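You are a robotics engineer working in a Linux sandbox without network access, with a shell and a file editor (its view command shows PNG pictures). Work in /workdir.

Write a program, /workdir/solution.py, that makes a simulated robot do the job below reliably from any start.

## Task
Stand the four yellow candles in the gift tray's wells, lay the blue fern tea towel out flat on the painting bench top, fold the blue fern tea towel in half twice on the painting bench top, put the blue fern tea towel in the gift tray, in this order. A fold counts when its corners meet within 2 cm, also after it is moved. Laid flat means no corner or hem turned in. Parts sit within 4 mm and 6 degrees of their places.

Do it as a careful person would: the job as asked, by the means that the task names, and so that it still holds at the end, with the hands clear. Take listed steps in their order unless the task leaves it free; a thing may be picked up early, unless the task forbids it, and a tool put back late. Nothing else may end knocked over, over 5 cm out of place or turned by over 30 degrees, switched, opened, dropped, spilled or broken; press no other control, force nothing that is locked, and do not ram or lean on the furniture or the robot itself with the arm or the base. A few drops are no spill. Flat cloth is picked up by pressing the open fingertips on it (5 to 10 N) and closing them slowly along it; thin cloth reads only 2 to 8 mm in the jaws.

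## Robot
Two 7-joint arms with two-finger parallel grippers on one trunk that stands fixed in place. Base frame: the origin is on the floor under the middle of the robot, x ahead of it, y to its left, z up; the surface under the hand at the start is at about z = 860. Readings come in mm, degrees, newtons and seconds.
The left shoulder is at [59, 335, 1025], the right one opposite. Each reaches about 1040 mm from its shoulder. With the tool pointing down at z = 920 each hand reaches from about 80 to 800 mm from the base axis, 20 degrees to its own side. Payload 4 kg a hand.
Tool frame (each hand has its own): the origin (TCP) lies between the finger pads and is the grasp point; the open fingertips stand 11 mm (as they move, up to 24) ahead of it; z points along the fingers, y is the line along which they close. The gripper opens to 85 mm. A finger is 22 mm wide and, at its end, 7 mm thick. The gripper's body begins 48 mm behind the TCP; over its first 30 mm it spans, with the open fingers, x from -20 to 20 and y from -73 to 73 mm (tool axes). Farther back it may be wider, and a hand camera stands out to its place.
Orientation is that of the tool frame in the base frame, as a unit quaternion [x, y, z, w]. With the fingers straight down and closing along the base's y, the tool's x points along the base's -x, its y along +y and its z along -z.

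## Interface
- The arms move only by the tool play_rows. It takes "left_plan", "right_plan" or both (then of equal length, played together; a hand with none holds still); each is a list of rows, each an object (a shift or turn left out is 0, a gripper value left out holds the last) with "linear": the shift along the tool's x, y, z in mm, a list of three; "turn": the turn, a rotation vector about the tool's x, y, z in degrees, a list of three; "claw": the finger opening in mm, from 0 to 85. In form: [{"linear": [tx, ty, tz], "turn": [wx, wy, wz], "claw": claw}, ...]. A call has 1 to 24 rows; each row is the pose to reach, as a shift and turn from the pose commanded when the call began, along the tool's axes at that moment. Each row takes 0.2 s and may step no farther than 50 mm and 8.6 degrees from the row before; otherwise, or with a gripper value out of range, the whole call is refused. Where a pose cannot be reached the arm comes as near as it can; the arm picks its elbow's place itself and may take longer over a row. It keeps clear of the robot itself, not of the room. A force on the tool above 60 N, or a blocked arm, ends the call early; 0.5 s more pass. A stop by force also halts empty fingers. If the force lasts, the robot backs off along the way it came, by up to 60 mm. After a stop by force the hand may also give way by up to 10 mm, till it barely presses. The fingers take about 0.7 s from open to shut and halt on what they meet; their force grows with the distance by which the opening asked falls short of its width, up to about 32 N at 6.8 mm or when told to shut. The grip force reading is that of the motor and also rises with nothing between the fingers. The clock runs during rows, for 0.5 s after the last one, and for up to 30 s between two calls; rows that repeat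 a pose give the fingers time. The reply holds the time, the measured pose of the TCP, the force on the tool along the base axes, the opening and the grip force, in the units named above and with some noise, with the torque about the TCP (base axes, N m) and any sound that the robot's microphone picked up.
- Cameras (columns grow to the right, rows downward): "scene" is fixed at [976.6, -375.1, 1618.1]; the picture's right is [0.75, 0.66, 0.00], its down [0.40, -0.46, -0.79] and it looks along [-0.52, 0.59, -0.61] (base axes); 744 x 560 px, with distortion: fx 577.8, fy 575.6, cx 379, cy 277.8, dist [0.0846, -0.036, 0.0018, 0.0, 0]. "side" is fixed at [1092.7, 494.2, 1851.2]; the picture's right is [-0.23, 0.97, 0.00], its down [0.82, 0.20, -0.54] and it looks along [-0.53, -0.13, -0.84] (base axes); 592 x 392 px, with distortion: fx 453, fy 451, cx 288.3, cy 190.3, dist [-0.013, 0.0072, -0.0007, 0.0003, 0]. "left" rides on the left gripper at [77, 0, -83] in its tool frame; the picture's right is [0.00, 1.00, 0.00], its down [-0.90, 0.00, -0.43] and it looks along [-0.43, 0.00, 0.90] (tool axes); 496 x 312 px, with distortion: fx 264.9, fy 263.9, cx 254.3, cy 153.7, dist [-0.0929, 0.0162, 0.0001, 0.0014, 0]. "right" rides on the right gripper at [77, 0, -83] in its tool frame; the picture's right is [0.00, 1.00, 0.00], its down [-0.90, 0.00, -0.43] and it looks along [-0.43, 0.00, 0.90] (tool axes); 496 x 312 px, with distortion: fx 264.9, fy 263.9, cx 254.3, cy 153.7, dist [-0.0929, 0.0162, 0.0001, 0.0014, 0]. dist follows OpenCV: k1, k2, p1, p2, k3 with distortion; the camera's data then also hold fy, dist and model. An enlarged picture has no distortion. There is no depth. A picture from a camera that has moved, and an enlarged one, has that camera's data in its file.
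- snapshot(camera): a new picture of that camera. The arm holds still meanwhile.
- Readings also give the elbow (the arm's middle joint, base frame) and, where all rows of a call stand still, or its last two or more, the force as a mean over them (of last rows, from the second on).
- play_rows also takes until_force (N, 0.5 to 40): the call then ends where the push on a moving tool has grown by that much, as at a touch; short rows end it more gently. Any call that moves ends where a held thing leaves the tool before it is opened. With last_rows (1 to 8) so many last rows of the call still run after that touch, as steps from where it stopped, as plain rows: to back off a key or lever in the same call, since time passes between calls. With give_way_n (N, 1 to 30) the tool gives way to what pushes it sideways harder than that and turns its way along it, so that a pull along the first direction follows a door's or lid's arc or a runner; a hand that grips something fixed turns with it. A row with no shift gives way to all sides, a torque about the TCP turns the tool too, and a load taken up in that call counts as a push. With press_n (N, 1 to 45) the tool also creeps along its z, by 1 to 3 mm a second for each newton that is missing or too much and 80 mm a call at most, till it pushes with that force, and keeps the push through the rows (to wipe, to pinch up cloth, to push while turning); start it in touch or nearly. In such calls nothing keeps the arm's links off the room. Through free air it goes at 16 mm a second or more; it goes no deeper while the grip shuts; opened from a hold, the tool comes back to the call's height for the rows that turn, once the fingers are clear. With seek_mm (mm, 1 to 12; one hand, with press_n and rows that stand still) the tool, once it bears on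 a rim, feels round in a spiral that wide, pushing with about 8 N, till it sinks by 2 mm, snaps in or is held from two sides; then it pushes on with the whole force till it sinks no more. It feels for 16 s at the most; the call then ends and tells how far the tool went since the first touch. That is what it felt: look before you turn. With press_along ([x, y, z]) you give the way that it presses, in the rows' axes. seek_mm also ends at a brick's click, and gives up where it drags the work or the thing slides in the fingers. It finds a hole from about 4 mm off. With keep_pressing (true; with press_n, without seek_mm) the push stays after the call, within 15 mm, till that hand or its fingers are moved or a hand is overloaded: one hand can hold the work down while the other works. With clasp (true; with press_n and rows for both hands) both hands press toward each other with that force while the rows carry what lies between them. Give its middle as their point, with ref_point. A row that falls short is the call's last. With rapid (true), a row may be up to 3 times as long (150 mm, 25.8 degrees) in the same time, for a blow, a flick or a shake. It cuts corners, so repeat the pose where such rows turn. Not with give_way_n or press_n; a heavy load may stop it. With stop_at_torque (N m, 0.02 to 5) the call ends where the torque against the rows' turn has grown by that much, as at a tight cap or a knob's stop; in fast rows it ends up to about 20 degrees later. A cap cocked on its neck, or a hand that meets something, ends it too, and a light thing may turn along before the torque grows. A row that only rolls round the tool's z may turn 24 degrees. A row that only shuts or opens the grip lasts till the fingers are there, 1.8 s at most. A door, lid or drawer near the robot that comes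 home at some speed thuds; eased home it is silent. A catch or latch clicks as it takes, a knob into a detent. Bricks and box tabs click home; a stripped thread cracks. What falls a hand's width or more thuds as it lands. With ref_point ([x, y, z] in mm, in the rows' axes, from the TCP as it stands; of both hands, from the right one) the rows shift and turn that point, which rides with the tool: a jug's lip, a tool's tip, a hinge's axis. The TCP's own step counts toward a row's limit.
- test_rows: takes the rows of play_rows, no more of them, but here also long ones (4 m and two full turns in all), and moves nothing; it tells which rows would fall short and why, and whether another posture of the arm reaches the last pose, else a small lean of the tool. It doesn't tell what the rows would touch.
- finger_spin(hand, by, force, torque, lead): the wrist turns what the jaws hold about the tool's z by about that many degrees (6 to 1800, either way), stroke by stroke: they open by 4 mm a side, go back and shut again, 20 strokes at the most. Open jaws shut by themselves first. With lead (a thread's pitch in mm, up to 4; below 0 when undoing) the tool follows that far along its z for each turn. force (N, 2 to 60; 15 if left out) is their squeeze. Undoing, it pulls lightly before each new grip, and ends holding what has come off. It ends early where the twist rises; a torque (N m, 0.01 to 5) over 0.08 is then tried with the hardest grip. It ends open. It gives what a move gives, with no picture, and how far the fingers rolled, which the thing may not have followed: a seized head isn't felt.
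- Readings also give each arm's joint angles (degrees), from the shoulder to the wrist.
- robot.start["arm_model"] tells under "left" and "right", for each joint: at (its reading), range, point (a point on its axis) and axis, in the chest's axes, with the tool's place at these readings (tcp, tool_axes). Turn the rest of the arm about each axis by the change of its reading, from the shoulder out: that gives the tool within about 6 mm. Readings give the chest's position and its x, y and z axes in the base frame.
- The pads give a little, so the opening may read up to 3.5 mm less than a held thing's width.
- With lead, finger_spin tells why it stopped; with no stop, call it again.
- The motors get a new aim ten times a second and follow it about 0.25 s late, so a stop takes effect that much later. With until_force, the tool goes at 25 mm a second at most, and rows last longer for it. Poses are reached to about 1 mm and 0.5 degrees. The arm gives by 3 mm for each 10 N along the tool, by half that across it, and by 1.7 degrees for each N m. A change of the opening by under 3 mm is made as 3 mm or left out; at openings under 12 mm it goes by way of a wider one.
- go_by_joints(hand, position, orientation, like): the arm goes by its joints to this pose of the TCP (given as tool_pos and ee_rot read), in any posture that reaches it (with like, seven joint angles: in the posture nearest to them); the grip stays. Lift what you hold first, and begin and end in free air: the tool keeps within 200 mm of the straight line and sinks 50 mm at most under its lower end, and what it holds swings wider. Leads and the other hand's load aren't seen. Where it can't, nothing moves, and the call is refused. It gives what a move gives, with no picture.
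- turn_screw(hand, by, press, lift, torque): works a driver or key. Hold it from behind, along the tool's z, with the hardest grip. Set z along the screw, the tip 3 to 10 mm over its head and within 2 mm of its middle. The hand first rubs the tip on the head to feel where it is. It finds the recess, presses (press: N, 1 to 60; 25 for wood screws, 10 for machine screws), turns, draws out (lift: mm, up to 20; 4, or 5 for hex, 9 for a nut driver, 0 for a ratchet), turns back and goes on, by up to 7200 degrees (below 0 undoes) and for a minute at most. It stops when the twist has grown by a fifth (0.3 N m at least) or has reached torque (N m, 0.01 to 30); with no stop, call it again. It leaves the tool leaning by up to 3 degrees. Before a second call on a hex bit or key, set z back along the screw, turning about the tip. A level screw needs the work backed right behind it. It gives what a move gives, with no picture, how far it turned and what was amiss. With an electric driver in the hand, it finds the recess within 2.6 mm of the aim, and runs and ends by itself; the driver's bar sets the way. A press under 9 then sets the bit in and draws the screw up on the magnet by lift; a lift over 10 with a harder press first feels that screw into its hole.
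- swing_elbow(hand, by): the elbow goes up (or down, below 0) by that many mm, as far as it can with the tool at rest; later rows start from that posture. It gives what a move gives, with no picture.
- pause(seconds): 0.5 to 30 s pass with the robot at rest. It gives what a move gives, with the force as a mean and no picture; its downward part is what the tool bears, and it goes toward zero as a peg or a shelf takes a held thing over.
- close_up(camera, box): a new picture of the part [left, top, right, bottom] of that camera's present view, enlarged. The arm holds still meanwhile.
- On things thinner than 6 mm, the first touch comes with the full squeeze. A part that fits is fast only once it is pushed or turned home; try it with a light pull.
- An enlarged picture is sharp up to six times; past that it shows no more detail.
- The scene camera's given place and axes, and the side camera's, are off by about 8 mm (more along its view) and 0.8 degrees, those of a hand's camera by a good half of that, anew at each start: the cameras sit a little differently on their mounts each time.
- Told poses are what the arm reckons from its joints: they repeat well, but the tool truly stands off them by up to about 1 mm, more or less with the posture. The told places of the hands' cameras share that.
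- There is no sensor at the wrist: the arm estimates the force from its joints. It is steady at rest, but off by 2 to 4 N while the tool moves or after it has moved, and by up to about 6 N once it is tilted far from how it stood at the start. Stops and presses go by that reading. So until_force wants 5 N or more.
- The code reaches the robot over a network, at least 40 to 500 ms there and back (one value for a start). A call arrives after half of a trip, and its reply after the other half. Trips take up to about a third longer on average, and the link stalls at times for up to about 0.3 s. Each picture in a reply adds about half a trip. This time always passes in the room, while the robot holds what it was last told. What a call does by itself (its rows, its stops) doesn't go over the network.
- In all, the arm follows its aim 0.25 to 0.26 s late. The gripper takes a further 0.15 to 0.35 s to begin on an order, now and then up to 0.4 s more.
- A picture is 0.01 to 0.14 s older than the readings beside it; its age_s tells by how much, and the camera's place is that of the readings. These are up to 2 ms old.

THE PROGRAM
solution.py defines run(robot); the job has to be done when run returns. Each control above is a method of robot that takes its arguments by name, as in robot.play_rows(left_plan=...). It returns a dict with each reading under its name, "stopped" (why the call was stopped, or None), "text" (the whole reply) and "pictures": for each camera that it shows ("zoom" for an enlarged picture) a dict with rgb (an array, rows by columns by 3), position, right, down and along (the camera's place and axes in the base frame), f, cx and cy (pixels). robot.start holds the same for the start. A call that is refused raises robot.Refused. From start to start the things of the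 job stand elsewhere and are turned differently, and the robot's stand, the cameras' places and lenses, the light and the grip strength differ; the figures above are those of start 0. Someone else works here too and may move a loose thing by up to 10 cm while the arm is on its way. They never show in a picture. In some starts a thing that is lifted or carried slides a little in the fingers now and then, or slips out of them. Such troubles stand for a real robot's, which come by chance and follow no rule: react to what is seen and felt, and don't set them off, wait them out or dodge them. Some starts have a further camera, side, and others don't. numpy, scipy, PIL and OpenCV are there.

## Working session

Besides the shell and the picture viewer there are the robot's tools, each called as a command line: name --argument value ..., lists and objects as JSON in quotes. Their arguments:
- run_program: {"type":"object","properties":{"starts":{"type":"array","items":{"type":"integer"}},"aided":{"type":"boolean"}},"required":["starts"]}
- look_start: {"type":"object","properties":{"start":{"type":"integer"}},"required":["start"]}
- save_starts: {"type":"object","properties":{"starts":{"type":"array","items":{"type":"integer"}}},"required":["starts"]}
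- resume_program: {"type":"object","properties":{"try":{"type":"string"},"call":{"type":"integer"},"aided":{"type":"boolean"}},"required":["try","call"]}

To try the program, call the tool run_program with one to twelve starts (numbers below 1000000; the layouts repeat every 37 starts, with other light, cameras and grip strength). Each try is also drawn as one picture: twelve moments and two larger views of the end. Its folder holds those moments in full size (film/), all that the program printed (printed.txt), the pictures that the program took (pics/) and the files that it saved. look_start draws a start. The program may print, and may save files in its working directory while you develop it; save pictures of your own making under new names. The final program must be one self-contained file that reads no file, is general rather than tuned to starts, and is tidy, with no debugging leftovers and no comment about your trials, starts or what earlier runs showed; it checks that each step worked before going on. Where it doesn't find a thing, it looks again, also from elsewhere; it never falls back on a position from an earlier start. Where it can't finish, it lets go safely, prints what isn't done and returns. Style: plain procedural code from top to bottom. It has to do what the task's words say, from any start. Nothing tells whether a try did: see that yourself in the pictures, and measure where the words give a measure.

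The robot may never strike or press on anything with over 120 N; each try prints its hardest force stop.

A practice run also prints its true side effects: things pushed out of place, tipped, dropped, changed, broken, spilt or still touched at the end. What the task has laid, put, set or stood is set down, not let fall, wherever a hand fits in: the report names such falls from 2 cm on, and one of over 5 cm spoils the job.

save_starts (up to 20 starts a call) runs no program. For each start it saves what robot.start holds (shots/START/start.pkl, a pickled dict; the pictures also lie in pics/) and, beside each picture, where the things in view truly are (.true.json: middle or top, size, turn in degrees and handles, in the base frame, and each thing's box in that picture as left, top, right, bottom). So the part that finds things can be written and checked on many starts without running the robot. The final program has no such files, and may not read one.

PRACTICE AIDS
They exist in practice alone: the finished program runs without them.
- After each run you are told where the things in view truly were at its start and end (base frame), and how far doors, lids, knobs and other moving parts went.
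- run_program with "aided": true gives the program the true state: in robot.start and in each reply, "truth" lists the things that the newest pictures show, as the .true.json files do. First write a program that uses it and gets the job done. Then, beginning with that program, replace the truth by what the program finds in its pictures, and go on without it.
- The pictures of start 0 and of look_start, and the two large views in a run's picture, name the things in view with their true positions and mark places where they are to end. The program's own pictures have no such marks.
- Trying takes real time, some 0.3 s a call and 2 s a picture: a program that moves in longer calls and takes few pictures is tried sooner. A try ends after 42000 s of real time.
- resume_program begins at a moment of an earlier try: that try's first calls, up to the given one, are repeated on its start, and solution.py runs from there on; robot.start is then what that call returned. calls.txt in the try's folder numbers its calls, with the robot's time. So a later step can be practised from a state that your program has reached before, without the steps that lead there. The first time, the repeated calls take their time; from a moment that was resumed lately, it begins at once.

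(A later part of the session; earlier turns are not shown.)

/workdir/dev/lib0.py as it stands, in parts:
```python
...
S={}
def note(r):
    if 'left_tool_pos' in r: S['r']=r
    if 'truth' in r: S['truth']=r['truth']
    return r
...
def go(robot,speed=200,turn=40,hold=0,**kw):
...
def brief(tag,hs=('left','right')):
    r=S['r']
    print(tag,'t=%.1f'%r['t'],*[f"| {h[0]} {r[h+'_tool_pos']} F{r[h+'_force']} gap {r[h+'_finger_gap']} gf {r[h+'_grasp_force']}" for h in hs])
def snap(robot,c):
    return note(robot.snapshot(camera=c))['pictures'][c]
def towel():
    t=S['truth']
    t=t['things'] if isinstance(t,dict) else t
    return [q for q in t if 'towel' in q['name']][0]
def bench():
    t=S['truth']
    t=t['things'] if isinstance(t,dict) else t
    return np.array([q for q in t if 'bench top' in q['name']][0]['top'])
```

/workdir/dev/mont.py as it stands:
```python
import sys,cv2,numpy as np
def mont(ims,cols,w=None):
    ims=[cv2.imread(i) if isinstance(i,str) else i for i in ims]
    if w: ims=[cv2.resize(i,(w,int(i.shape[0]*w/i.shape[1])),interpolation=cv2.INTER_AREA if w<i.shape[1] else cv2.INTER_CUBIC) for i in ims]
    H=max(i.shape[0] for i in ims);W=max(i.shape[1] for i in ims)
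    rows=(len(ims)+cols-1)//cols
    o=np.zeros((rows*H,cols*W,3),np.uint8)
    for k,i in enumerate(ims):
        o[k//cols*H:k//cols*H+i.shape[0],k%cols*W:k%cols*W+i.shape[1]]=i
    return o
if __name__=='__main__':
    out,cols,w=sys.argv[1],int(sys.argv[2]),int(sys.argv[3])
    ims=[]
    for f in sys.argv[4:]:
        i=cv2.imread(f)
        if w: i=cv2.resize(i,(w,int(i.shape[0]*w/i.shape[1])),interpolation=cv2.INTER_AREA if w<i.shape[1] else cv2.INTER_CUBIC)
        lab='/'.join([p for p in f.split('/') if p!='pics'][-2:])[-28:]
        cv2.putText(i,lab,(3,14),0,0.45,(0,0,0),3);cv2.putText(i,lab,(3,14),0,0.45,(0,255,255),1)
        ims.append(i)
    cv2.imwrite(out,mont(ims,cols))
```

```bash
cd /workdir; cat runs/004_start4/calls.txt | cut -c1-200; grep -v -E "^(left|chest|right_(mom|ee|elb|joint))" runs/004_start4/printed.txt | cut -c1-400 | head -40
```

```text
1 2.0 s play_rows
2 2.1 s snapshot
3 2.3 s close_up
4 4.4 s play_rows
5 5.6 s play_rows
6 20.8 s play_rows
7 20.9 s snapshot
8 22.0 s play_rows
9 22.1 s snapshot
10 24.7 s play_rows
11 24.8 s snapshot
12 25.7 s play_rows
13 25.9 s snapshot
14 26.9 s play_rows
15 27.0 s snapshot
16 27.2 s snapshot
17 27.4 s snapshot
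<class 'list'>
{'name': 'blue fern tea towel', 'centre': [498.0, 73.0, 876.0], 'corners': [[380.0, -13.0, 863.0], [514.0, -26.0, 864.0], [640.0, 82.0, 861.0], [456.0, 198.0, 861.0]], 'top_z': 913.0, 'own_corners': [[380.0, -13.0, 863.0], [539.0, 14.0, 861.0], [640.0, 82.0, 861.0], [456.0, 198.0, 861.0]], 'lies_open': 0.36}
t: 2.0
right_tool_pos: [478.4, 73.5, 1081.1]
right_force: [-3.2, -0.4, 0.7]
right_finger_gap: 85.2
right_grasp_force: 0.1
right joints allow a turn about the tool's z of: [330.0, -40.0]
dict_keys(['stopped', 'text', 't', 'left_tool_pos', 'left_ee_rot', 'left_force', 'left_moment', 'left_finger_gap', 'left_grasp_force', 'left_joint angles', 'left_elbow', 'right_tool_pos', 'right_ee_rot', 'right_force', 'right_moment', 'right_finger_gap', 'right_grasp_force', 'right_joint angles', 'right_elbow', "right joints allow a turn about the tool's z of", 'chest position', 'chest axes', 'tru
1.33 times; it has an f, cx and cy of its own {'position': array([ 401.5,   73.9, 1163.6]), 'right': array([ 4.0e-04,  1.0e+00, -1.3e-03]), 'down': array([9.033e-01, 2.000e-04, 4.289e-01]), 'along': array([ 0.4289, -0.0013, -0.9033]), 'f': 352.5, 'cx': 255.1, 'cy': 219.4, 'age_s': 0.049, 'rgb': (312, 496, 3)}
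above t=4.4 | l [408.4, 475.8, 1139.8] F[0.3, 0.1, -0.6] gap 85.2 gf 0.0 | r [614.8, 78.9, 885.0] F[-3.6, -1.0, 1.4] gap 40.4 gf 0.1
STOP stopped in row 3 (right hand): the force on the tool changed by as much as was asked; the commanded pose now lies on the row's line, as far along as the tool got
t: 5.6
right_tool_pos: [615.5, 80.9, 884.0]
right_force: [-2.7, -0.9, 2.5]
right_finger_gap: 40.4
right_grasp_force: 0.1
right joints allow a turn about the tool's z of: [330.0, -30.0]
stopped in row 3 (right hand): the force on the tool changed by as much as was asked; the commanded pose now lies on the row's line, as far along as the tool got
t: 20.8
right_tool_pos: [614.9, 79.9, 885.4]
right_force: [-0.3, -2.4, 6.8]
right_mean force: [-1.56, -1.58, 6.94]
right_finger_gap: 2.9
right_grasp_force: 9.5
right joints allow a turn about the tool's z of: [330.0, -30.0]
lift t=22.0 | r [584.6, 81.6, 946.7] F[-3.0, 0.3, 2.0] gap 2.9 gf 9.9
{'name': 'blue fern tea towel', 'centre': [495.0, 77.0, 882.0], 'corners': [[380.0, -13.0, 863.0], [514.0, -26.0, 864.0], [609.0, 81.0, 927.0], [443.0, 220.0, 861.0]], 'top_z': 932.0, 'own_corners': [[380.0, -13.0, 863.0], [539.0, 14.0, 861.0], [609.0, 81.0, 927.0], [443.0, 220.0, 861.0]], 'lies_open': 0.33}
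lift t=24.7 | r [585.3, 80.0, 1022.0] F[-1.4, -1.5, 0.4] gap 2.9 gf 10.2
{'name': 'blue fern tea towel', 'centre': [501.0, 70.0, 896.0], 'corners': [[380.0, -13.0, 863.0], [452.0, -39.0, 863.0], [610.0, 80.0, 1005.0], [513.0, 210.0, 861.0]], 'top_z': 1009.0, 'own_corners': [[380.0, -13.0, 863.0], [540.0, 14.0, 861.0], [610.0, 80.0, 1005.0], [513.0, 210.0, 861.0]], 'lies_open': 0.31}
lift t=25.7 | r [585.1, 79.6, 1024.2] F[-2.7, -1.1, 0.3] gap 2.9 gf 9.6
{'name': 'blue fern tea towel', 'centre': [501.0, 70.0, 896.0], 'corners': [[380.0, -13.0, 863.0], [452.0, -39.0, 863.0], [610.0, 80.0, 1007.0], [513.0, 210.0, 861.0]], 'top_z': 1012.0, 'own_corners': [[380.0, -13.0, 863.0], [540.0, 14.0, 861.0], [610.0, 80.0, 1007.0], [513.0, 210.0, 861.0]], 'lies_open': 0.31}
lift t=26.9 | r [584.7, 79.5, 1026.5] F[-1.4, 0.1, 0.8] gap 2.9 gf 9.5
{'name': 'blue fern tea towel', 'centre': [501.0, 70.0, 897.0], 'corners': [[380.0, -13.0, 863.0], [452.0, -39.0, 863.0], [610.0, 80.0, 1009.0], [514.0, 210.0, 861.0]], 'top_z': 1014.0, 'own_corners': [[380.0, -13.0, 863.0], [540.0, 14.0, 861.0], [610.0, 80.0, 1009.0], [514.0, 210.0, 861.0]], 'lies_open': 0.31}
```

View /workdir/runs/004_start4/film.png

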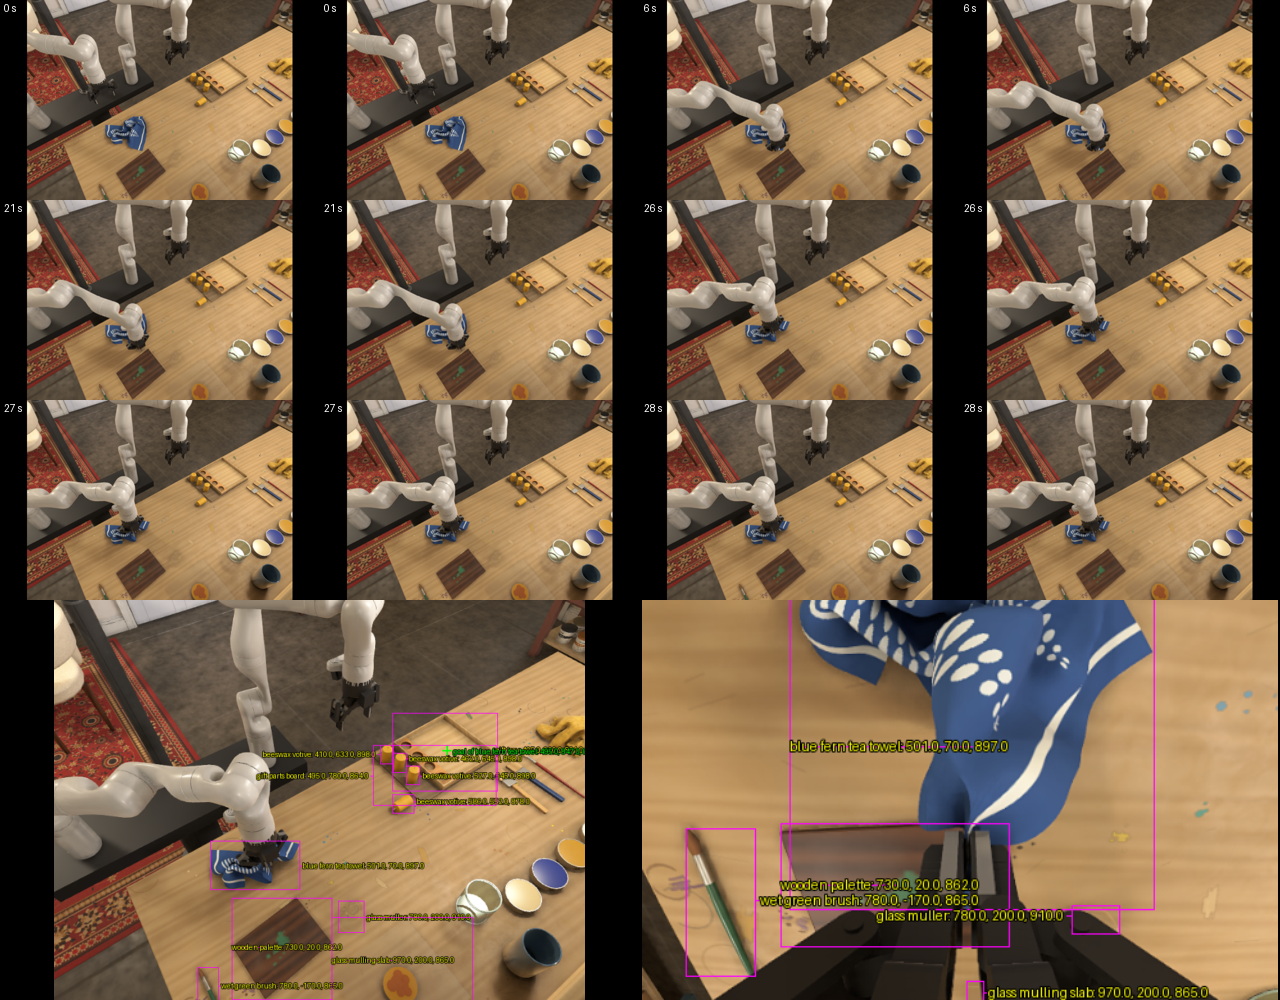

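```bash
cd /workdir; cat > dev/k1.py <<'E'
import pickle,numpy as np
for s in range(37):
    st=pickle.load(open(f'shots/{s}/start.pkl','rb'))
    out=[]
    for h in('left','right'):
        m=st['arm_model'][h]; P=np.array(m['point'])
        out.append(f"{np.round(m['at']).astype(int)} {np.linalg.norm(P[3]-P[1]):.1f} {np.linalg.norm(P[5]-P[3]):.1f} {np.linalg.norm(P[5]-m['tcp']):.1f}")
    if s%3==0: print(s,*out, st['pictures']['left']['f'],st['pictures']['left']['cx'],st['pictures']['left']['rgb'].shape,st['pictures']['scene']['rgb'].shape)
E
python3 dev/k1.py
cat >> dev/lib0.py <<'E'
SH={'left':np.array([60,330,1025.]),'right':np.array([60,-330,1025.])}
T0=time.time()
def tick(tag): print('   [%s] sim %.1f real %.0f'%(tag,S['r']['t'],time.time()-T0),flush=True)
def wrist(h,p,R): return np.linalg.norm(np.array(p)-309.6*R[:,2]-SH[h])
def azim(h,p): return np.degrees(np.arctan2(p[1]-SH[h][1],p[0]-SH[h][0]))
def face(yaw,lean=0):
    """camera side toward yaw, fingers leaning toward yaw"""
    return Rot.from_euler('z',yaw,degrees=True).as_matrix()@Rot.from_euler('y',-lean,degrees=True).as_matrix()@np.diag([1.,-1,-1])
def roll_to(robot,tg):
    """pure roll to joint 7 values"""
    d={}
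    for h,j in tg.items():
        now=S['r'][h+'_joint angles'][6]
        sg=1 if h=='left' else -1
        d[h]=(j-now)*sg
    n=int(np.ceil(max(abs(v) for v in d.values())/23))
    return note(robot.play_rows(**{h+'_plan':[{'turn':[0,0,v*k/n]} for k in range(1,n+1)] for h,v in d.items()}))
def pinch(robot,tg,gap=40,steps=(27,14,0),press=7,z=860):
    """tg: hand -> (xy,R)"""
    go(robot,**{h:[(np.array([*g,z+70])-24*R[:,2],R,gap)] for h,(g,R) in tg.items()})
    go(robot,**{h:[(np.array([*g,z+4+11*abs(R[2,0])])-23*R[:,2],R,gap)] for h,(g,R) in tg.items()},speed=120)
    tick('down')
    for h,(g,R) in tg.items():
        r=note(robot.play_rows(**{h+'_plan':[{'claw':gap}]+[{'claw':c} for c in steps]},press_n=press,press_along=(R.T@[0,0,-1]).tolist()))
        brief('pinched',[h]); tick('pinch')
E
cat > dev/e2.py <<'E'
def run(robot):
    note(robot.start)
    tw=towel(); b=bench()
    roll_to(robot,{'left':0,'right':0}); print(S['r']['left_joint angles'],S['r']['right_joint angles']); tick('roll')
    c=np.array(tw['centre'])
    q=np.array(tw['own_corners'][2]); d=c[:2]-q[:2]; d/=np.linalg.norm(d)
    g=q[:2]+d*18
    R=face(np.degrees(np.arctan2(-d[1],-d[0])),15)
    go(robot,right=([c[0]-20,c[1],1100],face(0,25)),left=([400,520,1150],face(0,0)))
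    tick('view'); snap(robot,'right'); tick('snap')
    pinch(robot,{'right':(g,R)})
    R=face(30,50)
    go(robot,right=[([*g,960],None),([b[0]-280,b[1]-500,1300],R)]); brief('up',['right']); tick('up')
    snap(robot,'side'); print(towel()); snap(robot,'scene')
    go(robot,right=[([b[0]-280,b[1]-500,1230],R),([b[0]-250,b[1]-470,1100],face(30,40)),([b[0]-200,b[1]-330,900],face(30,35)),([b[0]-200,b[1]-230,895],face(30,35))]); brief('laid',['right']); tick('laid')
    snap(robot,'side'); print(towel()); snap(robot,'scene'); snap(robot,'right'); tick('end')
E
cat dev/lib0.py dev/e2.py > solution.py
```

```text
0 [  -7    0    8   78    0  102 -165] 420.8 314.4 309.5 [ 40  31   1  47   0 102 140] 420.8 314.4 309.5 264.9 254.3 (312, 496, 3) (560, 744, 3)
3 [  27    5   53   88   -4   89 -154] 420.8 314.5 309.5 [  15    1   28   80    0   99 -168] 420.8 314.4 309.5 264.9 254.3 (312, 496, 3) (560, 744, 3)
6 [  0  11 -27  74   5  96 154] 420.7 314.4 309.5 [ 31   5  -3  80   0  95 146] 420.7 314.4 309.5 264.9 254.3 (312, 496, 3) (560, 744, 3)
9 [-25   5 -42  80   4  96 163] 420.8 314.4 309.5 [ -3  19 -41  81  13  85 142] 420.8 314.4 309.5 264.9 254.3 (312, 496, 3) (560, 744, 3)
12 [118 -14  88  85  14  95 150] 420.8 314.4 309.5 [ 39  12   0  66   0 102 141] 420.8 314.5 309.5 264.9 254.3 (312, 496, 3) (560, 744, 3)
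15 [ -17   -3    4   79    0  103 -158] 420.7 314.4 309.5 [ 51  29   0  43   0 108 129] 420.8 314.4 309.5 264.9 254.3 (312, 496, 3) (560, 744, 3)
18 [-38  18 -76  81  18  95 144] 420.8 314.4 309.5 [ 35  11  -4  73   1  96 141] 420.8 314.4 309.5 264.9 254.3 (312, 496, 3) (560, 744, 3)
21 [101 -18  67  81  17 105 150] 420.8 314.4 309.5 [ 35  27  -4  53   2 100 141] 420.8 314.5 309.5 264.9 254.3 (312, 496, 3) (560, 744, 3)
24 [ -26    6   26   73   -2  102 -129] 420.8 314.4 309.5 [ 11   4 -23  81   1  96 147] 420.7 314.4 309.5 264.9 254.3 (312, 496, 3) (560, 744, 3)
27 [ -29    5   10   82   -1   94 -141] 420.7 314.4 309.5 [ 20   4 -13  80   1  96 146] 420.7 314.4 309.5 264.9 254.3 (312, 496, 3) (560, 744, 3)
30 [  29   18   64   79  -16   93 -148] 420.8 314.4 309.5 [ 42  15  -1  75   0  89 138] 420.8 314.4 309.5 264.9 254.3 (312, 496, 3) (560, 744, 3)
33 [125 -32  64  77  31 115 129] 420.9 314.4 309.5 [ 39  13  -2  70   0  97 140] 420.8 314.4 309.5 264.9 254.3 (312, 496, 3) (560, 744, 3)
36 [ 39  -5  13  81   1 104 154] 420.8 314.4 309.5 [ 26  23 -12  64   5  94 143] 420.8 314.4 309.5 264.9 254.3 (312, 496, 3) (560, 744, 3)
```

run_program --starts '[15,21,30,11]' --aided true

```text
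start 15: the program ran to its end; ended at 25 s after 13 calls; force stops 0; side effects: none; picture: runs/005_start15/film.png
truly, at the start (base frame, mm): beeswax votive middle [383.0, 360.0, 877.0], turned 2.0 degrees; beeswax votive middle [473.0, 433.0, 898.0], turned -136.0 degrees; beeswax votive middle [527.0, 445.0, 898.0], turned -90.0 degrees; beeswax votive middle [596.0, 421.0, 898.0], turned 151.0 degrees; blue fern tea towel middle [487.0, -89.0, 883.0], its own corners [[417.0, -192.0, 863.0], [541.0, -139.0, 861.0], [614.0, -91.0, 861.0], [465.0, -22.0, 896.0]], 23% lying open; painting bench top top [790.0, 500.0, 860.0], turned -90.0 degrees; gift tray top [495.0, 647.0, 872.0], turned -90.0 degrees; gift parts board middle [495.0, 580.0, 864.0], turned -90.0 degrees; gift tray middle [495.0, 620.0, 881.0], turned -90.0 degrees
truly, at the end (base frame, mm): beeswax votive middle [383.0, 360.0, 877.0], turned 2.0 degrees; beeswax votive middle [473.0, 433.0, 898.0], turned -136.0 degrees; beeswax votive middle [527.0, 445.0, 898.0], turned -90.0 degrees; beeswax votive middle [596.0, 421.0, 898.0], turned 151.0 degrees; blue fern tea towel middle [489.0, -92.0, 882.0], its own corners [[417.0, -192.0, 863.0], [541.0, -139.0, 861.0], [612.0, -115.0, 868.0], [471.0, -24.0, 890.0]], 24% lying open; painting bench top top [790.0, 500.0, 860.0], turned -90.0 degrees; gift tray top [495.0, 647.0, 872.0], turned -90.0 degrees; painting bench top right drawer middle [727.0, 270.0, 730.0], slid to 0.0 (shut 0.0, open 601.0); gift tray middle [495.0, 620.0, 881.0], turned -90.0 degrees; gift parts board middle [495.0, 580.0, 864.0], turned -90.0 degrees; painting bench bottom right drawer middle [727.0, 270.0, 612.0], slid to 0.0 (shut 0.0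, open 601.0); glass muller middle [780.0, 0.0, 910.0], turned 90.0 degrees; rinsing jar middle [940.0, 280.0, 910.0], turned 90.0 degrees; open wax polish tin middle [990.0, 410.0, 871.0], turned 90.0 degrees
truly, parts that move: painting bench top far right drawer slides from 0 (shut) to 601 (open) mm: 0 at the start, 0 to 0 on the way, 0 at the end; painting bench bottom far right drawer slides from 0 (shut) to 601 (open) mm: 0 at the start, 0 to 0 on the way, 0 at the end; painting bench top right drawer slides from 0 (shut) to 601 (open) mm: 0 at the start, 0 to 0 on the way, 0 at the end; painting bench bottom right drawer slides from 0 (shut) to 601 (open) mm: 0 at the start, 0 to 0 on the way, 0 at the end
[69.2, -17.8, 64.6, 80.7, 16.4, 106.5, -22.0] [62.8, 29.2, 27.0, 43.6, -13.7, 109.4, 7.6]
   [roll] sim 3.3 real 5
   [view] sim 5.8 real 9
   [snap] sim 5.8 real 12
   [down] sim 11.3 real 25
pinched t=14.4 | r [590.1, -89.5, 888.0] F[-3.3, 1.7, 7.5] gap 0.0 gf 32.7
   [pinch] sim 14.4 real 42
up t=17.7 | r [508.2, 0.3, 1294.8] F[-1.5, 0.8, -1.4] gap 0.0 gf 32.5
   [up] sim 17.7 real 54
{'name': 'blue fern tea towel', 'centre': [489.0, -92.0, 882.0], 'corners': [[428.0, -36.0, 866.0], [417.0, -192.0, 863.0], [612.0, -115.0, 868.0], [576.0, -50.0, 880.0]], 'top_z': 933.0, 'own_corners': [[417.0, -192.0, 863.0], [541.0, -139.0, 861.0], [612.0, -115.0, 868.0], [471.0, -24.0, 890.0]], 'lies_open': 0.24}
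laid t=23.1 | r [588.9, 270.8, 895.3] F[-2.6, 0.5, 0.9] gap 0.0 gf 32.4
   [laid] sim 23.1 real 68
{'name': 'blue fern tea towel', 'centre': [489.0, -92.0, 882.0], 'corners': [[428.0, -36.0, 866.0], [417.0, -192.0, 863.0], [612.0, -115.0, 868.0], [576.0, -50.0, 880.0]], 'top_z': 933.0, 'own_corners': [[417.0, -192.0, 863.0], [541.0, -139.0, 861.0], [612.0, -115.0, 868.0], [471.0, -24.0, 890.0]], 'lies_open': 0.24}
   [end] sim 23.1 real 74

start 21: the program ran to its end; ended at 30 s after 13 calls; force stops 0; side effects: none; picture: runs/005_start21/film.png
truly, at the start (base frame, mm): beeswax votive middle [379.0, 348.0, 898.0], turned -177.0 degrees; beeswax votive middle [463.0, 345.0, 898.0], turned -90.0 degrees; beeswax votive middle [527.0, 345.0, 898.0], turned -90.0 degrees; beeswax votive middle [603.0, 342.0, 898.0], turned -123.0 degrees; blue fern tea towel middle [482.0, -242.0, 879.0], its own corners [[366.0, -335.0, 863.0], [508.0, -308.0, 861.0], [597.0, -256.0, 861.0], [414.0, -185.0, 861.0]], 30% lying open; painting bench top top [790.0, 400.0, 860.0], turned -90.0 degrees; gift tray top [495.0, 547.0, 872.0], turned -90.0 degrees; gift parts board middle [495.0, 480.0, 864.0], turned -90.0 degrees; gift tray middle [495.0, 520.0, 881.0], turned -90.0 degrees; glass muller middle [780.0, -100.0, 910.0], turned 90.0 degrees
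truly, at the end (base frame, mm): beeswax votive middle [379.0, 348.0, 898.0], turned -177.0 degrees; beeswax votive middle [463.0, 345.0, 898.0], turned -90.0 degrees; beeswax votive middle [527.0, 345.0, 898.0], turned -90.0 degrees; beeswax votive middle [603.0, 342.0, 898.0], turned -123.0 degrees; blue fern tea towel middle [483.0, -245.0, 877.0], its own corners [[365.0, -337.0, 862.0], [508.0, -308.0, 861.0], [603.0, -263.0, 866.0], [412.0, -173.0, 862.0]], 30% lying open; painting bench top top [790.0, 400.0, 860.0], turned -90.0 degrees; gift tray top [495.0, 547.0, 872.0], turned -90.0 degrees; painting bench top right drawer middle [727.0, 170.0, 730.0], slid to 0.0 (shut 0.0, open 601.0); gift tray middle [495.0, 520.0, 881.0], turned -90.0 degrees; gift parts board middle [495.0, 480.0, 864.0], turned -90.0 degrees; painting bench bottom right drawer middle [727.0, 170.0, 612.0], slid to 0.0 (shut 0.0, open 601.0); glass muller middle [780.0, -100.0, 910.0], turned 90.0 degrees; rinsing jar middle [940.0, 180.0, 910.0], turned 90.0 degrees; open wax polish tin middle [990.0, 310.0, 871.0], turned 90.0 degrees
truly, parts that move: painting bench top far right drawer slides from 0 (shut) to 601 (open) mm: 0 at the start, 0 to 0 on the way, 0 at the end; painting bench bottom far right drawer slides from 0 (shut) to 601 (open) mm: 0 at the start, 0 to 0 on the way, 0 at the end; painting bench top right drawer slides from 0 (shut) to 601 (open) mm: 0 at the start, 0 to 0 on the way, 0 at the end; painting bench bottom right drawer slides from 0 (shut) to 601 (open) mm: 0 at the start, 0 to 0 on the way, 0 at the end
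[21.0, -2.2, 13.8, 80.2, 0.5, 102.0, 22.9] [49.5, 28.0, 25.0, 53.3, -11.7, 100.9, 9.2]
   [roll] sim 3.4 real 6
   [view] sim 6.3 real 10
   [snap] sim 6.3 real 12
   [down] sim 12.0 real 22
pinched t=19.2 | r [575.5, -253.7, 888.6] F[-1.1, -0.5, 7.1] gap 6.9 gf 6.0
   [pinch] sim 19.2 real 75
STOP stopped in row 3 (right hand): the held thing left the tool; the commanded pose is now the measured one
up t=20.7 | r [572.0, -241.3, 982.5] F[1.9, 0.2, 0.8] gap 0.0 gf 29.1
   [up] sim 20.7 real 87
{'name': 'blue fern tea towel', 'centre': [483.0, -245.0, 877.0], 'corners': [[365.0, -337.0, 862.0], [485.0, -347.0, 863.0], [608.0, -226.0, 861.0], [437.0, -155.0, 889.0]], 'top_z': 912.0, 'own_corners': [[365.0, -337.0, 862.0], [508.0, -308.0, 861.0], [603.0, -263.0, 866.0], [412.0, -173.0, 862.0]], 'lies_open': 0.3}
laid t=27.5 | r [589.9, 170.3, 894.8] F[2.3, -0.8, 0.6] gap 0.0 gf 29.0
   [laid] sim 27.5 real 104
{'name': 'blue fern tea towel', 'centre': [483.0, -245.0, 877.0], 'corners': [[365.0, -337.0, 862.0], [485.0, -347.0, 863.0], [608.0, -226.0, 861.0], [437.0, -155.0, 889.0]], 'top_z': 912.0, 'own_corners': [[365.0, -337.0, 862.0], [508.0, -308.0, 861.0], [603.0, -263.0, 866.0], [412.0, -173.0, 862.0]], 'lies_open': 0.3}
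   [end] sim 27.5 real 113

start 30: the program ran to its end; ended at 21 s after 13 calls; force stops 0; side effects: fern towel is still touched; picture: runs/005_start30/film.png
truly, at the start (base frame, mm): beeswax votive middle [383.0, 259.0, 877.0], turned -1.0 degrees; beeswax votive middle [455.0, 323.0, 898.0], turned 15.0 degrees; beeswax votive middle [527.0, 345.0, 898.0], turned -90.0 degrees; beeswax votive middle [593.0, 358.0, 898.0], turned -130.0 degrees; blue fern tea towel middle [495.0, -189.0, 880.0], its own corners [[381.0, -266.0, 863.0], [534.0, -228.0, 861.0], [616.0, -169.0, 862.0], [405.0, -155.0, 861.0]], 27% lying open; painting bench top top [790.0, 400.0, 860.0], turned -90.0 degrees; gift tray top [495.0, 547.0, 872.0], turned -90.0 degrees; gift tray middle [495.0, 520.0, 881.0], turned -90.0 degrees; gift parts board middle [495.0, 480.0, 864.0], turned -90.0 degrees; wide priming brush middle [761.0, 600.0, 866.0], turned -92.0 degrees
truly, at the end (base frame, mm): beeswax votive middle [383.0, 259.0, 877.0], turned -1.0 degrees; beeswax votive middle [455.0, 323.0, 898.0], turned 15.0 degrees; beeswax votive middle [527.0, 345.0, 898.0], turned -90.0 degrees; beeswax votive middle [593.0, 358.0, 898.0], turned -130.0 degrees; blue fern tea towel middle [534.0, -2.0, 872.0], its own corners [[515.0, -120.0, 862.0], [593.0, -117.0, 861.0], [606.0, 177.0, 898.0], [559.0, 66.0, 861.0]], 33% lying open; painting bench top top [790.0, 400.0, 860.0], turned -90.0 degrees; gift tray top [495.0, 547.0, 872.0], turned -90.0 degrees; gift tray middle [495.0, 520.0, 881.0], turned -90.0 degrees; gift parts board middle [495.0, 480.0, 864.0], turned -90.0 degrees; glass muller middle [780.0, -100.0, 910.0], turned 90.0 degrees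; rinsing jar middle [940.0, 180.0, 910.0], turned 90.0 degrees; open wax polish tin middle [990.0, 310.0, 871.0], turned 90.0 degrees
[-51.4, 19.8, -54.6, 75.9, 16.3, 92.1, -33.3] [88.6, 26.1, 76.2, 77.2, -25.5, 95.5, 25.7]
   [roll] sim 2.9 real 5
   [view] sim 5.2 real 10
   [snap] sim 5.2 real 12
   [down] sim 8.5 real 19
pinched t=12.2 | r [593.3, -173.2, 887.4] F[-0.6, 3.2, 7.4] gap 2.3 gf 44.0
   [pinch] sim 12.2 real 37
up t=15.6 | r [511.3, -98.1, 1295.3] F[0.2, 0.0, 0.0] gap 2.3 gf 43.8
   [up] sim 15.6 real 59
{'name': 'blue fern tea towel', 'centre': [510.0, -100.0, 1064.0], 'corners': [[456.0, -93.0, 1027.0], [546.0, -144.0, 941.0], [560.0, -95.0, 1052.0], [480.0, -52.0, 922.0]], 'top_z': 1304.0, 'own_corners': [[525.0, -90.0, 861.0], [559.0, -121.0, 943.0], [526.0, -90.0, 1304.0], [560.0, -95.0, 1052.0]], 'lies_open': 0.08}
laid t=20.5 | r [590.5, 168.3, 893.4] F[1.3, -1.0, 0.3] gap 2.3 gf 43.6
   [laid] sim 20.5 real 97
{'name': 'blue fern tea towel', 'centre': [534.0, -2.0, 872.0], 'corners': [[487.0, -156.0, 865.0], [593.0, -117.0, 861.0], [606.0, 177.0, 898.0], [569.0, 158.0, 860.0]], 'top_z': 916.0, 'own_corners': [[515.0, -120.0, 862.0], [593.0, -117.0, 861.0], [606.0, 177.0, 898.0], [559.0, 66.0, 861.0]], 'lies_open': 0.33}
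   [end] sim 20.5 real 106

start 11: the program ran to its end; ended at 28 s after 13 calls; force stops 0; side effects: fern towel is still touched; picture: runs/005_start11/film.png
truly, at the start (base frame, mm): beeswax votive middle [372.0, 247.0, 898.0], turned -161.0 degrees; beeswax votive middle [471.0, 216.0, 898.0], turned 8.0 degrees; beeswax votive middle [527.0, 245.0, 898.0], turned -90.0 degrees; beeswax votive middle [604.0, 261.0, 898.0], turned -19.0 degrees; blue fern tea towel middle [477.0, -299.0, 876.0], its own corners [[419.0, -406.0, 866.0], [500.0, -359.0, 861.0], [611.0, -290.0, 881.0], [441.0, -179.0, 861.0]], 34% lying open; painting bench top top [790.0, 300.0, 860.0], turned -90.0 degrees; gift tray top [495.0, 447.0, 872.0], turned -90.0 degrees; gift tray middle [495.0, 420.0, 881.0], turned -90.0 degrees
truly, at the end (base frame, mm): beeswax votive middle [372.0, 247.0, 898.0], turned -161.0 degrees; beeswax votive middle [471.0, 216.0, 898.0], turned 8.0 degrees; beeswax votive middle [527.0, 245.0, 898.0], turned -90.0 degrees; beeswax votive middle [604.0, 261.0, 898.0], turned -19.0 degrees; blue fern tea towel middle [532.0, -74.0, 874.0], its own corners [[419.0, -182.0, 862.0], [591.0, -152.0, 861.0], [600.0, 44.0, 861.0], [589.0, -121.0, 861.0]], 37% lying open; painting bench top top [790.0, 300.0, 860.0], turned -90.0 degrees; gift tray top [495.0, 447.0, 872.0], turned -90.0 degrees; painting bench top right drawer middle [727.0, 70.0, 730.0], slid to 0.0 (shut 0.0, open 601.0); gift tray middle [495.0, 420.0, 881.0], turned -90.0 degrees; painting bench bottom right drawer middle [727.0, 70.0, 612.0], slid to 0.0 (shut 0.0, open 601.0); gift parts board middle [495.0, 380.0, 864.0], turned -90.0 degrees; glass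 muller middle [780.0, -200.0, 910.0], turned 90.0 degrees; rinsing jar middle [940.0, 80.0, 910.0], turned 90.0 degrees; open wax polish tin middle [990.0, 210.0, 871.0], turned 90.0 degrees; wide priming brush middle [761.0, 500.0, 866.0], turned -92.0 degrees; blue handled flat brush middle [761.0, 571.0, 866.0], turned -87.0 degrees
truly, parts that move: painting bench top far right drawer slides from 0 (shut) to 601 (open) mm: 0 at the start, 0 to 0 on the way, 0 at the end; painting bench bottom far right drawer slides from 0 (shut) to 601 (open) mm: 0 at the start, 0 to 0 on the way, 0 at the end; painting bench top right drawer slides from 0 (shut) to 601 (open) mm: 0 at the start, 0 to 0 on the way, 0 at the end; painting bench bottom right drawer slides from 0 (shut) to 601 (open) mm: 0 at the start, 0 to 0 on the way, 0 at the end
[-102.2, 12.7, -64.4, 73.0, 11.7, 101.2, -15.1] [70.5, 11.1, 44.6, 69.7, -8.1, 102.3, 8.6]
   [roll] sim 3.3 real 6
   [view] sim 6.5 real 12
   [snap] sim 6.5 real 15
   [down] sim 11.6 real 25
pinched t=15.6 | r [588.1, -291.0, 887.8] F[0.5, 0.0, 7.2] gap 1.7 gf 39.6
   [pinch] sim 15.6 real 47
up t=19.6 | r [511.2, -200.3, 1294.5] F[-1.2, -0.1, -1.6] gap 1.7 gf 39.6
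   [up] sim 19.6 real 73
{'name': 'blue fern tea towel', 'centre': [504.0, -205.0, 1100.0], 'corners': [[429.0, -242.0, 923.0], [491.0, -276.0, 979.0], [592.0, -183.0, 1213.0], [488.0, -139.0, 1031.0]], 'top_z': 1277.0, 'own_corners': [[429.0, -242.0, 923.0], [558.0, -169.0, 1026.0], [592.0, -183.0, 1213.0], [557.0, -162.0, 1011.0]], 'lies_open': 0.15}
laid t=25.9 | r [589.2, 69.1, 894.8] F[-1.0, -1.2, -0.1] gap 1.7 gf 39.7
   [laid] sim 25.9 real 110
{'name': 'blue fern tea towel', 'centre': [532.0, -74.0, 874.0], 'corners': [[426.0, -203.0, 885.0], [591.0, -152.0, 861.0], [636.0, 56.0, 871.0], [561.0, 55.0, 863.0]], 'top_z': 900.0, 'own_corners': [[419.0, -182.0, 862.0], [591.0, -152.0, 861.0], [600.0, 44.0, 861.0], [589.0, -121.0, 861.0]], 'lies_open': 0.37}
   [end] sim 25.9 real 124
```

```bash
cd /workdir; ls runs
```

```text
003_start4
004_start4
005_start11
005_start15
005_start21
005_start30
```

```bash
cd /workdir; ls runs/005_start30/pics | tr '\n' ' '; python3 dev/mont.py view/a.png 4 496 $(for s in 15 21 30 11; do ls runs/005_start$s/pics/*_right.png | tail -2; ls runs/005_start$s/pics/*_side.png | tail -2;  done)
```

```text
000_left.json 000_left.png 000_right.json 000_right.png 000_scene.json 000_scene.png 000_side.json 000_side.png 004_right.json 004_right.png 010_side.json 010_side.png 011_scene.json 011_scene.png 013_side.json 013_side.png 014_scene.json 014_scene.png 015_right.json 015_right.png 
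```

View /workdir/view/a.png

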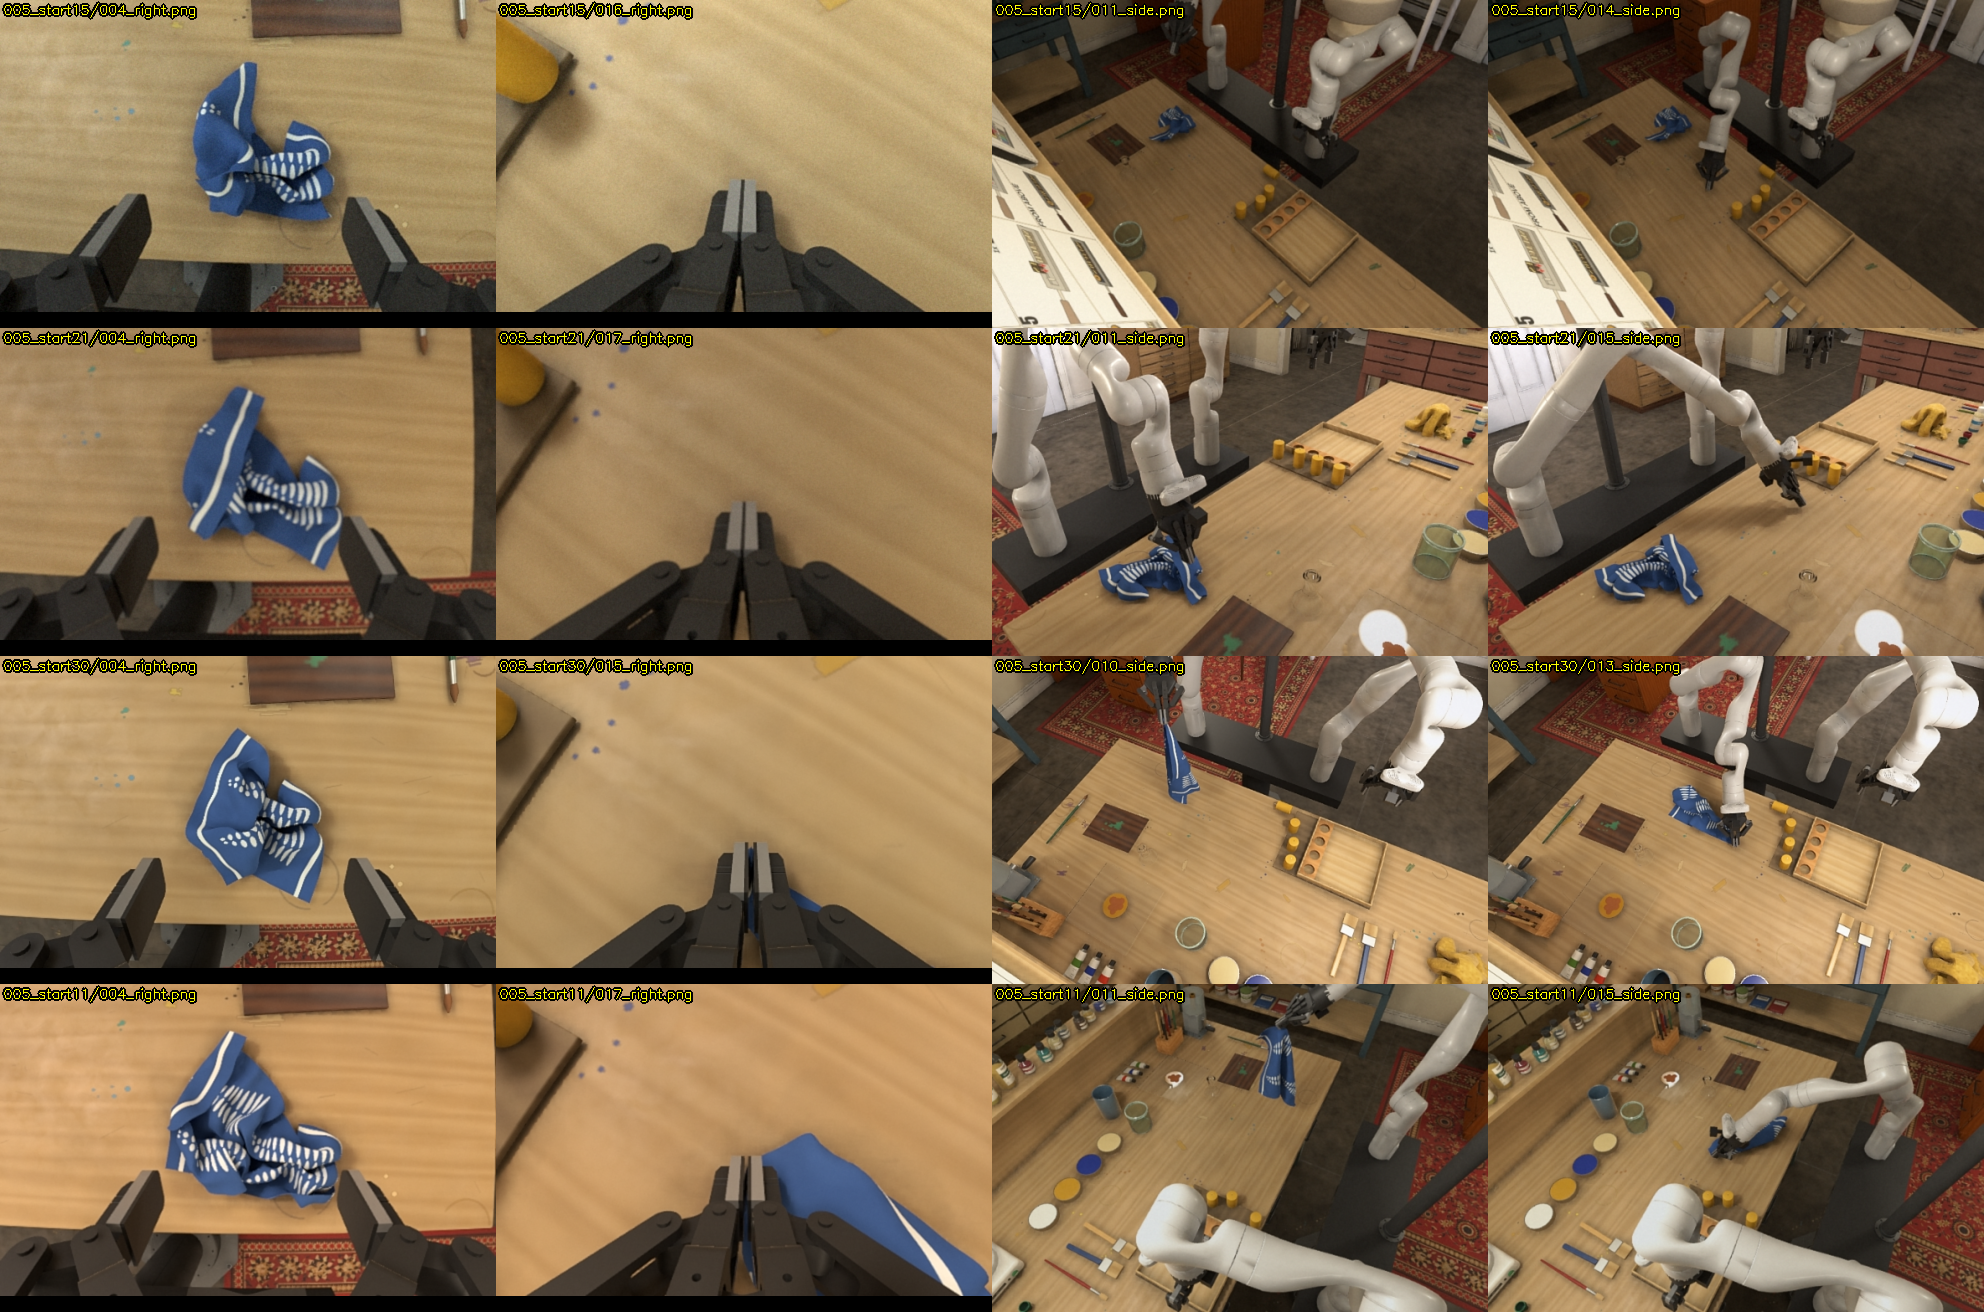

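```bash
cd /workdir; cat >> dev/lib0.py <<'E'
_print=print
def print(*a,**k):
    with open('log.txt','a') as f: _print(*a,file=f)
def corners(robot,cam='side'):
    snap(robot,cam); t=towel(); print('corners',np.array(t['own_corners'],int).tolist(),'open',t['lies_open'],'top',t['top_z']); return np.array(t['own_corners'])
def zoom(robot,P,cam='side',half=50):
    p=robot.start['pictures'][cam] if cam in robot.start.get('pictures',{}) else S['pic'][cam]
    d=np.array(P,float)-p['position']; z=d@p['along']; u=p['f']*(d@p['right'])/z+p['cx']; v=p['f']*(d@p['down'])/z+p['cy']
    H,W=p['rgb'].shape[:2]; hv=half*H/W
    u=np.clip(u,half,W-half);v=np.clip(v,hv,H-hv)
    return note(robot.close_up(camera=cam,box=[int(u-half),int(v-hv),int(u+half),int(v+hv)]))['pictures']['zoom']
def pinch2(robot,tg,gap=40,steps=(30,20,10,0,0),press=7,z=860):
    go(robot,**{h:[(np.array([*g,z+80])-24*R[:,2],R,gap)] for h,(g,R) in tg.items()})
    go(robot,**{h:[(np.array([*g,z+2+11*abs(R[2,0])])-23*R[:,2],R,gap)] for h,(g,R) in tg.items()},speed=120)
    brief('down');tick('down')
    for h,(g,R) in tg.items():
        r=note(robot.play_rows(**{h+'_plan':[{'claw':gap}]*2+[{'claw':c} for c in steps]},press_n=press,press_along=(R.T@[0,0,-1]).tolist()))
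        brief('pinched',[h]); tick('pinch')
E
cat > dev/e3.py <<'E'
def run(robot):
    note(robot.start)
    tw=towel(); b=bench()
    roll_to(robot,{'left':0,'right':0})
    c=np.array(tw['centre']); Q=np.array(tw['own_corners'])
    go(robot,right=([c[0]-60,c[1]-60,1080],face(0,25)),left=([400,450,1100],face(0,0)))
    snap(robot,'right')
    if c[1]>60: ids={'right':0,'left':3}; W=340
    else: ids={'right':0,'left':2}; W=340
    tg={}
    for h,i in ids.items():
        d=c[:2]-Q[i,:2]; d/=np.linalg.norm(d)
        a=np.degrees(np.arctan2(d[1],d[0]))
        tg[h]=(Q[i,:2]+d*26,face(a,0))
    print(tg)
    pinch2(robot,tg)
    snap(robot,'left');snap(robot,'right')
    go(robot,**{h:([*tg[h][0],1000],None) for h in tg}); brief('up')
    corners(robot)
    y0=b[1]-440; x0=b[0]-200
    RL,RR=face(-45,30),face(45,30)
    go(robot,left=([x0-50,y0+150,1200],RL),right=([x0-50,y0-150,1200],RR)); brief('up');corners(robot)
    for w in (320,340,350,360):
        go(robot,left=([x0-50,y0+w/2,1200],RL),right=([x0-50,y0-w/2,1200],RR),speed=50,hold=2); brief('w%d'%w)
    corners(robot); snap(robot,'scene')
    P=[(x0+70,1170),(x0+30,1100),(x0-130,930),(x0-200,890)]
    go(robot,left=[([x,y0+170,z],RL) for x,z in P],right=[([x,y0-170,z],RR) for x,z in P],speed=150); brief('laid')
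    corners(robot)
    go(robot,left=(None,None,40),right=(None,None,40),hold=2)
    go(robot,left=([x0-200,y0+250,1100],face(0,25)),right=([x0-120,y0-100,1150],face(0,25),85))
    corners(robot); snap(robot,'right'); tick('end')
E
cat dev/lib0.py dev/e3.py > solution.py
```

```text
(no output)
```

run_program --starts '[4]' --aided true

```text
start 4: the program ran to its end; ended at 54 s after 25 calls; force stops 0; side effects: none; picture: runs/006_start4/film.png
truly, at the start (base frame, mm): beeswax votive middle [410.0, 633.0, 898.0], turned -95.0 degrees; beeswax votive middle [462.0, 645.0, 898.0], turned -90.0 degrees; beeswax votive middle [527.0, 645.0, 898.0], turned -90.0 degrees; beeswax votive middle [586.0, 552.0, 878.0], turned -179.0 degrees; blue fern tea towel middle [498.0, 73.0, 876.0], its own corners [[380.0, -13.0, 863.0], [539.0, 14.0, 861.0], [640.0, 82.0, 861.0], [456.0, 198.0, 861.0]], 36% lying open; painting bench top top [790.0, 700.0, 860.0], turned -90.0 degrees; gift tray top [495.0, 847.0, 872.0], turned -90.0 degrees; gift parts board middle [495.0, 780.0, 864.0], turned -90.0 degrees; wooden palette middle [730.0, 20.0, 862.0], turned -86.0 degrees; gift tray middle [495.0, 820.0, 881.0], turned -90.0 degrees
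truly, at the end (base frame, mm): beeswax votive middle [410.0, 633.0, 898.0], turned -95.0 degrees; beeswax votive middle [462.0, 645.0, 898.0], turned -90.0 degrees; beeswax votive middle [527.0, 645.0, 898.0], turned -90.0 degrees; beeswax votive middle [586.0, 552.0, 878.0], turned -179.0 degrees; blue fern tea towel middle [562.0, 125.0, 869.0], its own corners [[375.0, 83.0, 863.0], [620.0, 58.0, 867.0], [568.0, 69.0, 861.0], [561.0, 74.0, 864.0]], 28% lying open; painting bench top top [790.0, 700.0, 860.0], turned -90.0 degrees; gift tray top [495.0, 847.0, 872.0], turned -90.0 degrees; gift parts board middle [495.0, 780.0, 864.0], turned -90.0 degrees; gift tray middle [495.0, 820.0, 881.0], turned -90.0 degrees; glass muller middle [780.0, 200.0, 910.0], turned 90.0 degrees; wooden palette middle [730.0, 20.0, 862.0], turned -86.0 degrees
truly, parts that move: painting bench top far right drawer slides from 0 (shut) to 601 (open) mm: 0 at the start, 0 to 0 on the way, 0 at the end; painting bench bottom far right drawer slides from 0 (shut) to 601 (open) mm: 0 at the start, 0 to 0 on the way, 0 at the end; painting bench top right drawer slides from 0 (shut) to 601 (open) mm: 0 at the start, 0 to 0 on the way, 0 at the end
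```

```bash
cd /workdir; R=$(ls -d runs/* | tail -1); ls $R; cat $R/log.txt | tail -n +6; python3 dev/mont.py view/a.png 4 496 $(ls $R/pics/*.png | tail -n +5)
```

```text
calls.txt
film
film.png
log.txt
pics
printed.txt
solution.py
down t=11.3 | l [464.6, 172.0, 885.6] F[-2.4, 0.8, 1.3] gap 40.4 gf 0.0 | r [401.6, 1.6, 886.2] F[-2.2, -2.2, 1.1] gap 40.0 gf 0.1
   [down] sim 11.3 real 27
pinched t=23.6 | r [402.6, 1.5, 885.4] F[-2.0, -2.1, 6.8] gap 2.9 gf 18.7
   [pinch] sim 23.6 real 94
pinched t=31.2 | l [465.7, 171.3, 885.5] F[-2.1, 1.4, 6.6] gap 2.3 gf 5.5
   [pinch] sim 31.2 real 136
up t=33.5 | l [464.3, 173.9, 996.7] F[-1.8, 2.1, -1.3] gap 2.0 gf 5.3 | r [400.3, 3.2, 995.5] F[-2.1, -0.9, -0.2] gap 2.9 gf 18.2
corners [[378, -12, 977], [524, -10, 861], [602, 148, 861], [450, 154, 935]] open 0.33 top 991.0
up t=36.9 | l [540.0, 408.1, 1200.5] F[-2.9, 0.9, -1.8] gap 2.0 gf 5.0 | r [539.9, 109.7, 1200.5] F[-2.3, 0.0, 1.5] gap 2.9 gf 19.0
corners [[530, 100, 1171], [586, 111, 966], [516, 388, 1000], [553, 364, 1152]] open 0.2 top 1203.0
w320 t=39.3 | l [540.4, 420.3, 1199.6] F[-2.2, -0.3, -2.0] gap 2.0 gf 5.3 | r [539.8, 100.7, 1199.9] F[-2.9, 0.0, 1.0] gap 2.9 gf 18.9
w340 t=40.7 | l [539.8, 430.5, 1200.2] F[-2.3, -2.3, -1.6] gap 2.3 gf 6.3 | r [540.5, 90.1, 1199.9] F[-3.6, 2.5, -1.0] gap 2.9 gf 18.4
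w350 t=41.9 | l [540.3, 433.1, 1200.2] F[-3.1, -3.6, -0.9] gap 2.9 gf 8.2 | r [539.1, 86.6, 1200.5] F[-1.7, 4.3, 0.7] gap 2.9 gf 18.8
STOP stopped in row 3 (left hand): the held thing left the tool; the commanded pose is now the measured one
w360 t=43.0 | l [539.6, 442.3, 1200.0] F[-2.8, 1.2, -0.9] gap 0.0 gf 10.3 | r [540.7, 76.9, 1199.5] F[-0.8, 0.2, 1.4] gap 2.9 gf 19.0
corners [[530, 68, 1171], [637, 48, 980], [595, -95, 861], [540, -78, 942]] open 0.17 top 1200.0
laid t=48.6 | l [389.8, 430.0, 889.7] F[-2.3, 0.2, -0.1] gap 0.0 gf 35.4 | r [391.4, 90.0, 890.0] F[-0.9, 0.1, 2.6] gap 2.9 gf 18.4
corners [[381, 81, 861], [620, 58, 867], [568, 69, 861], [561, 74, 864]] open 0.26 top 899.0
corners [[375, 83, 863], [620, 58, 867], [568, 69, 861], [561, 74, 864]] open 0.28 top 899.0
   [end] sim 53.9 real 275
```

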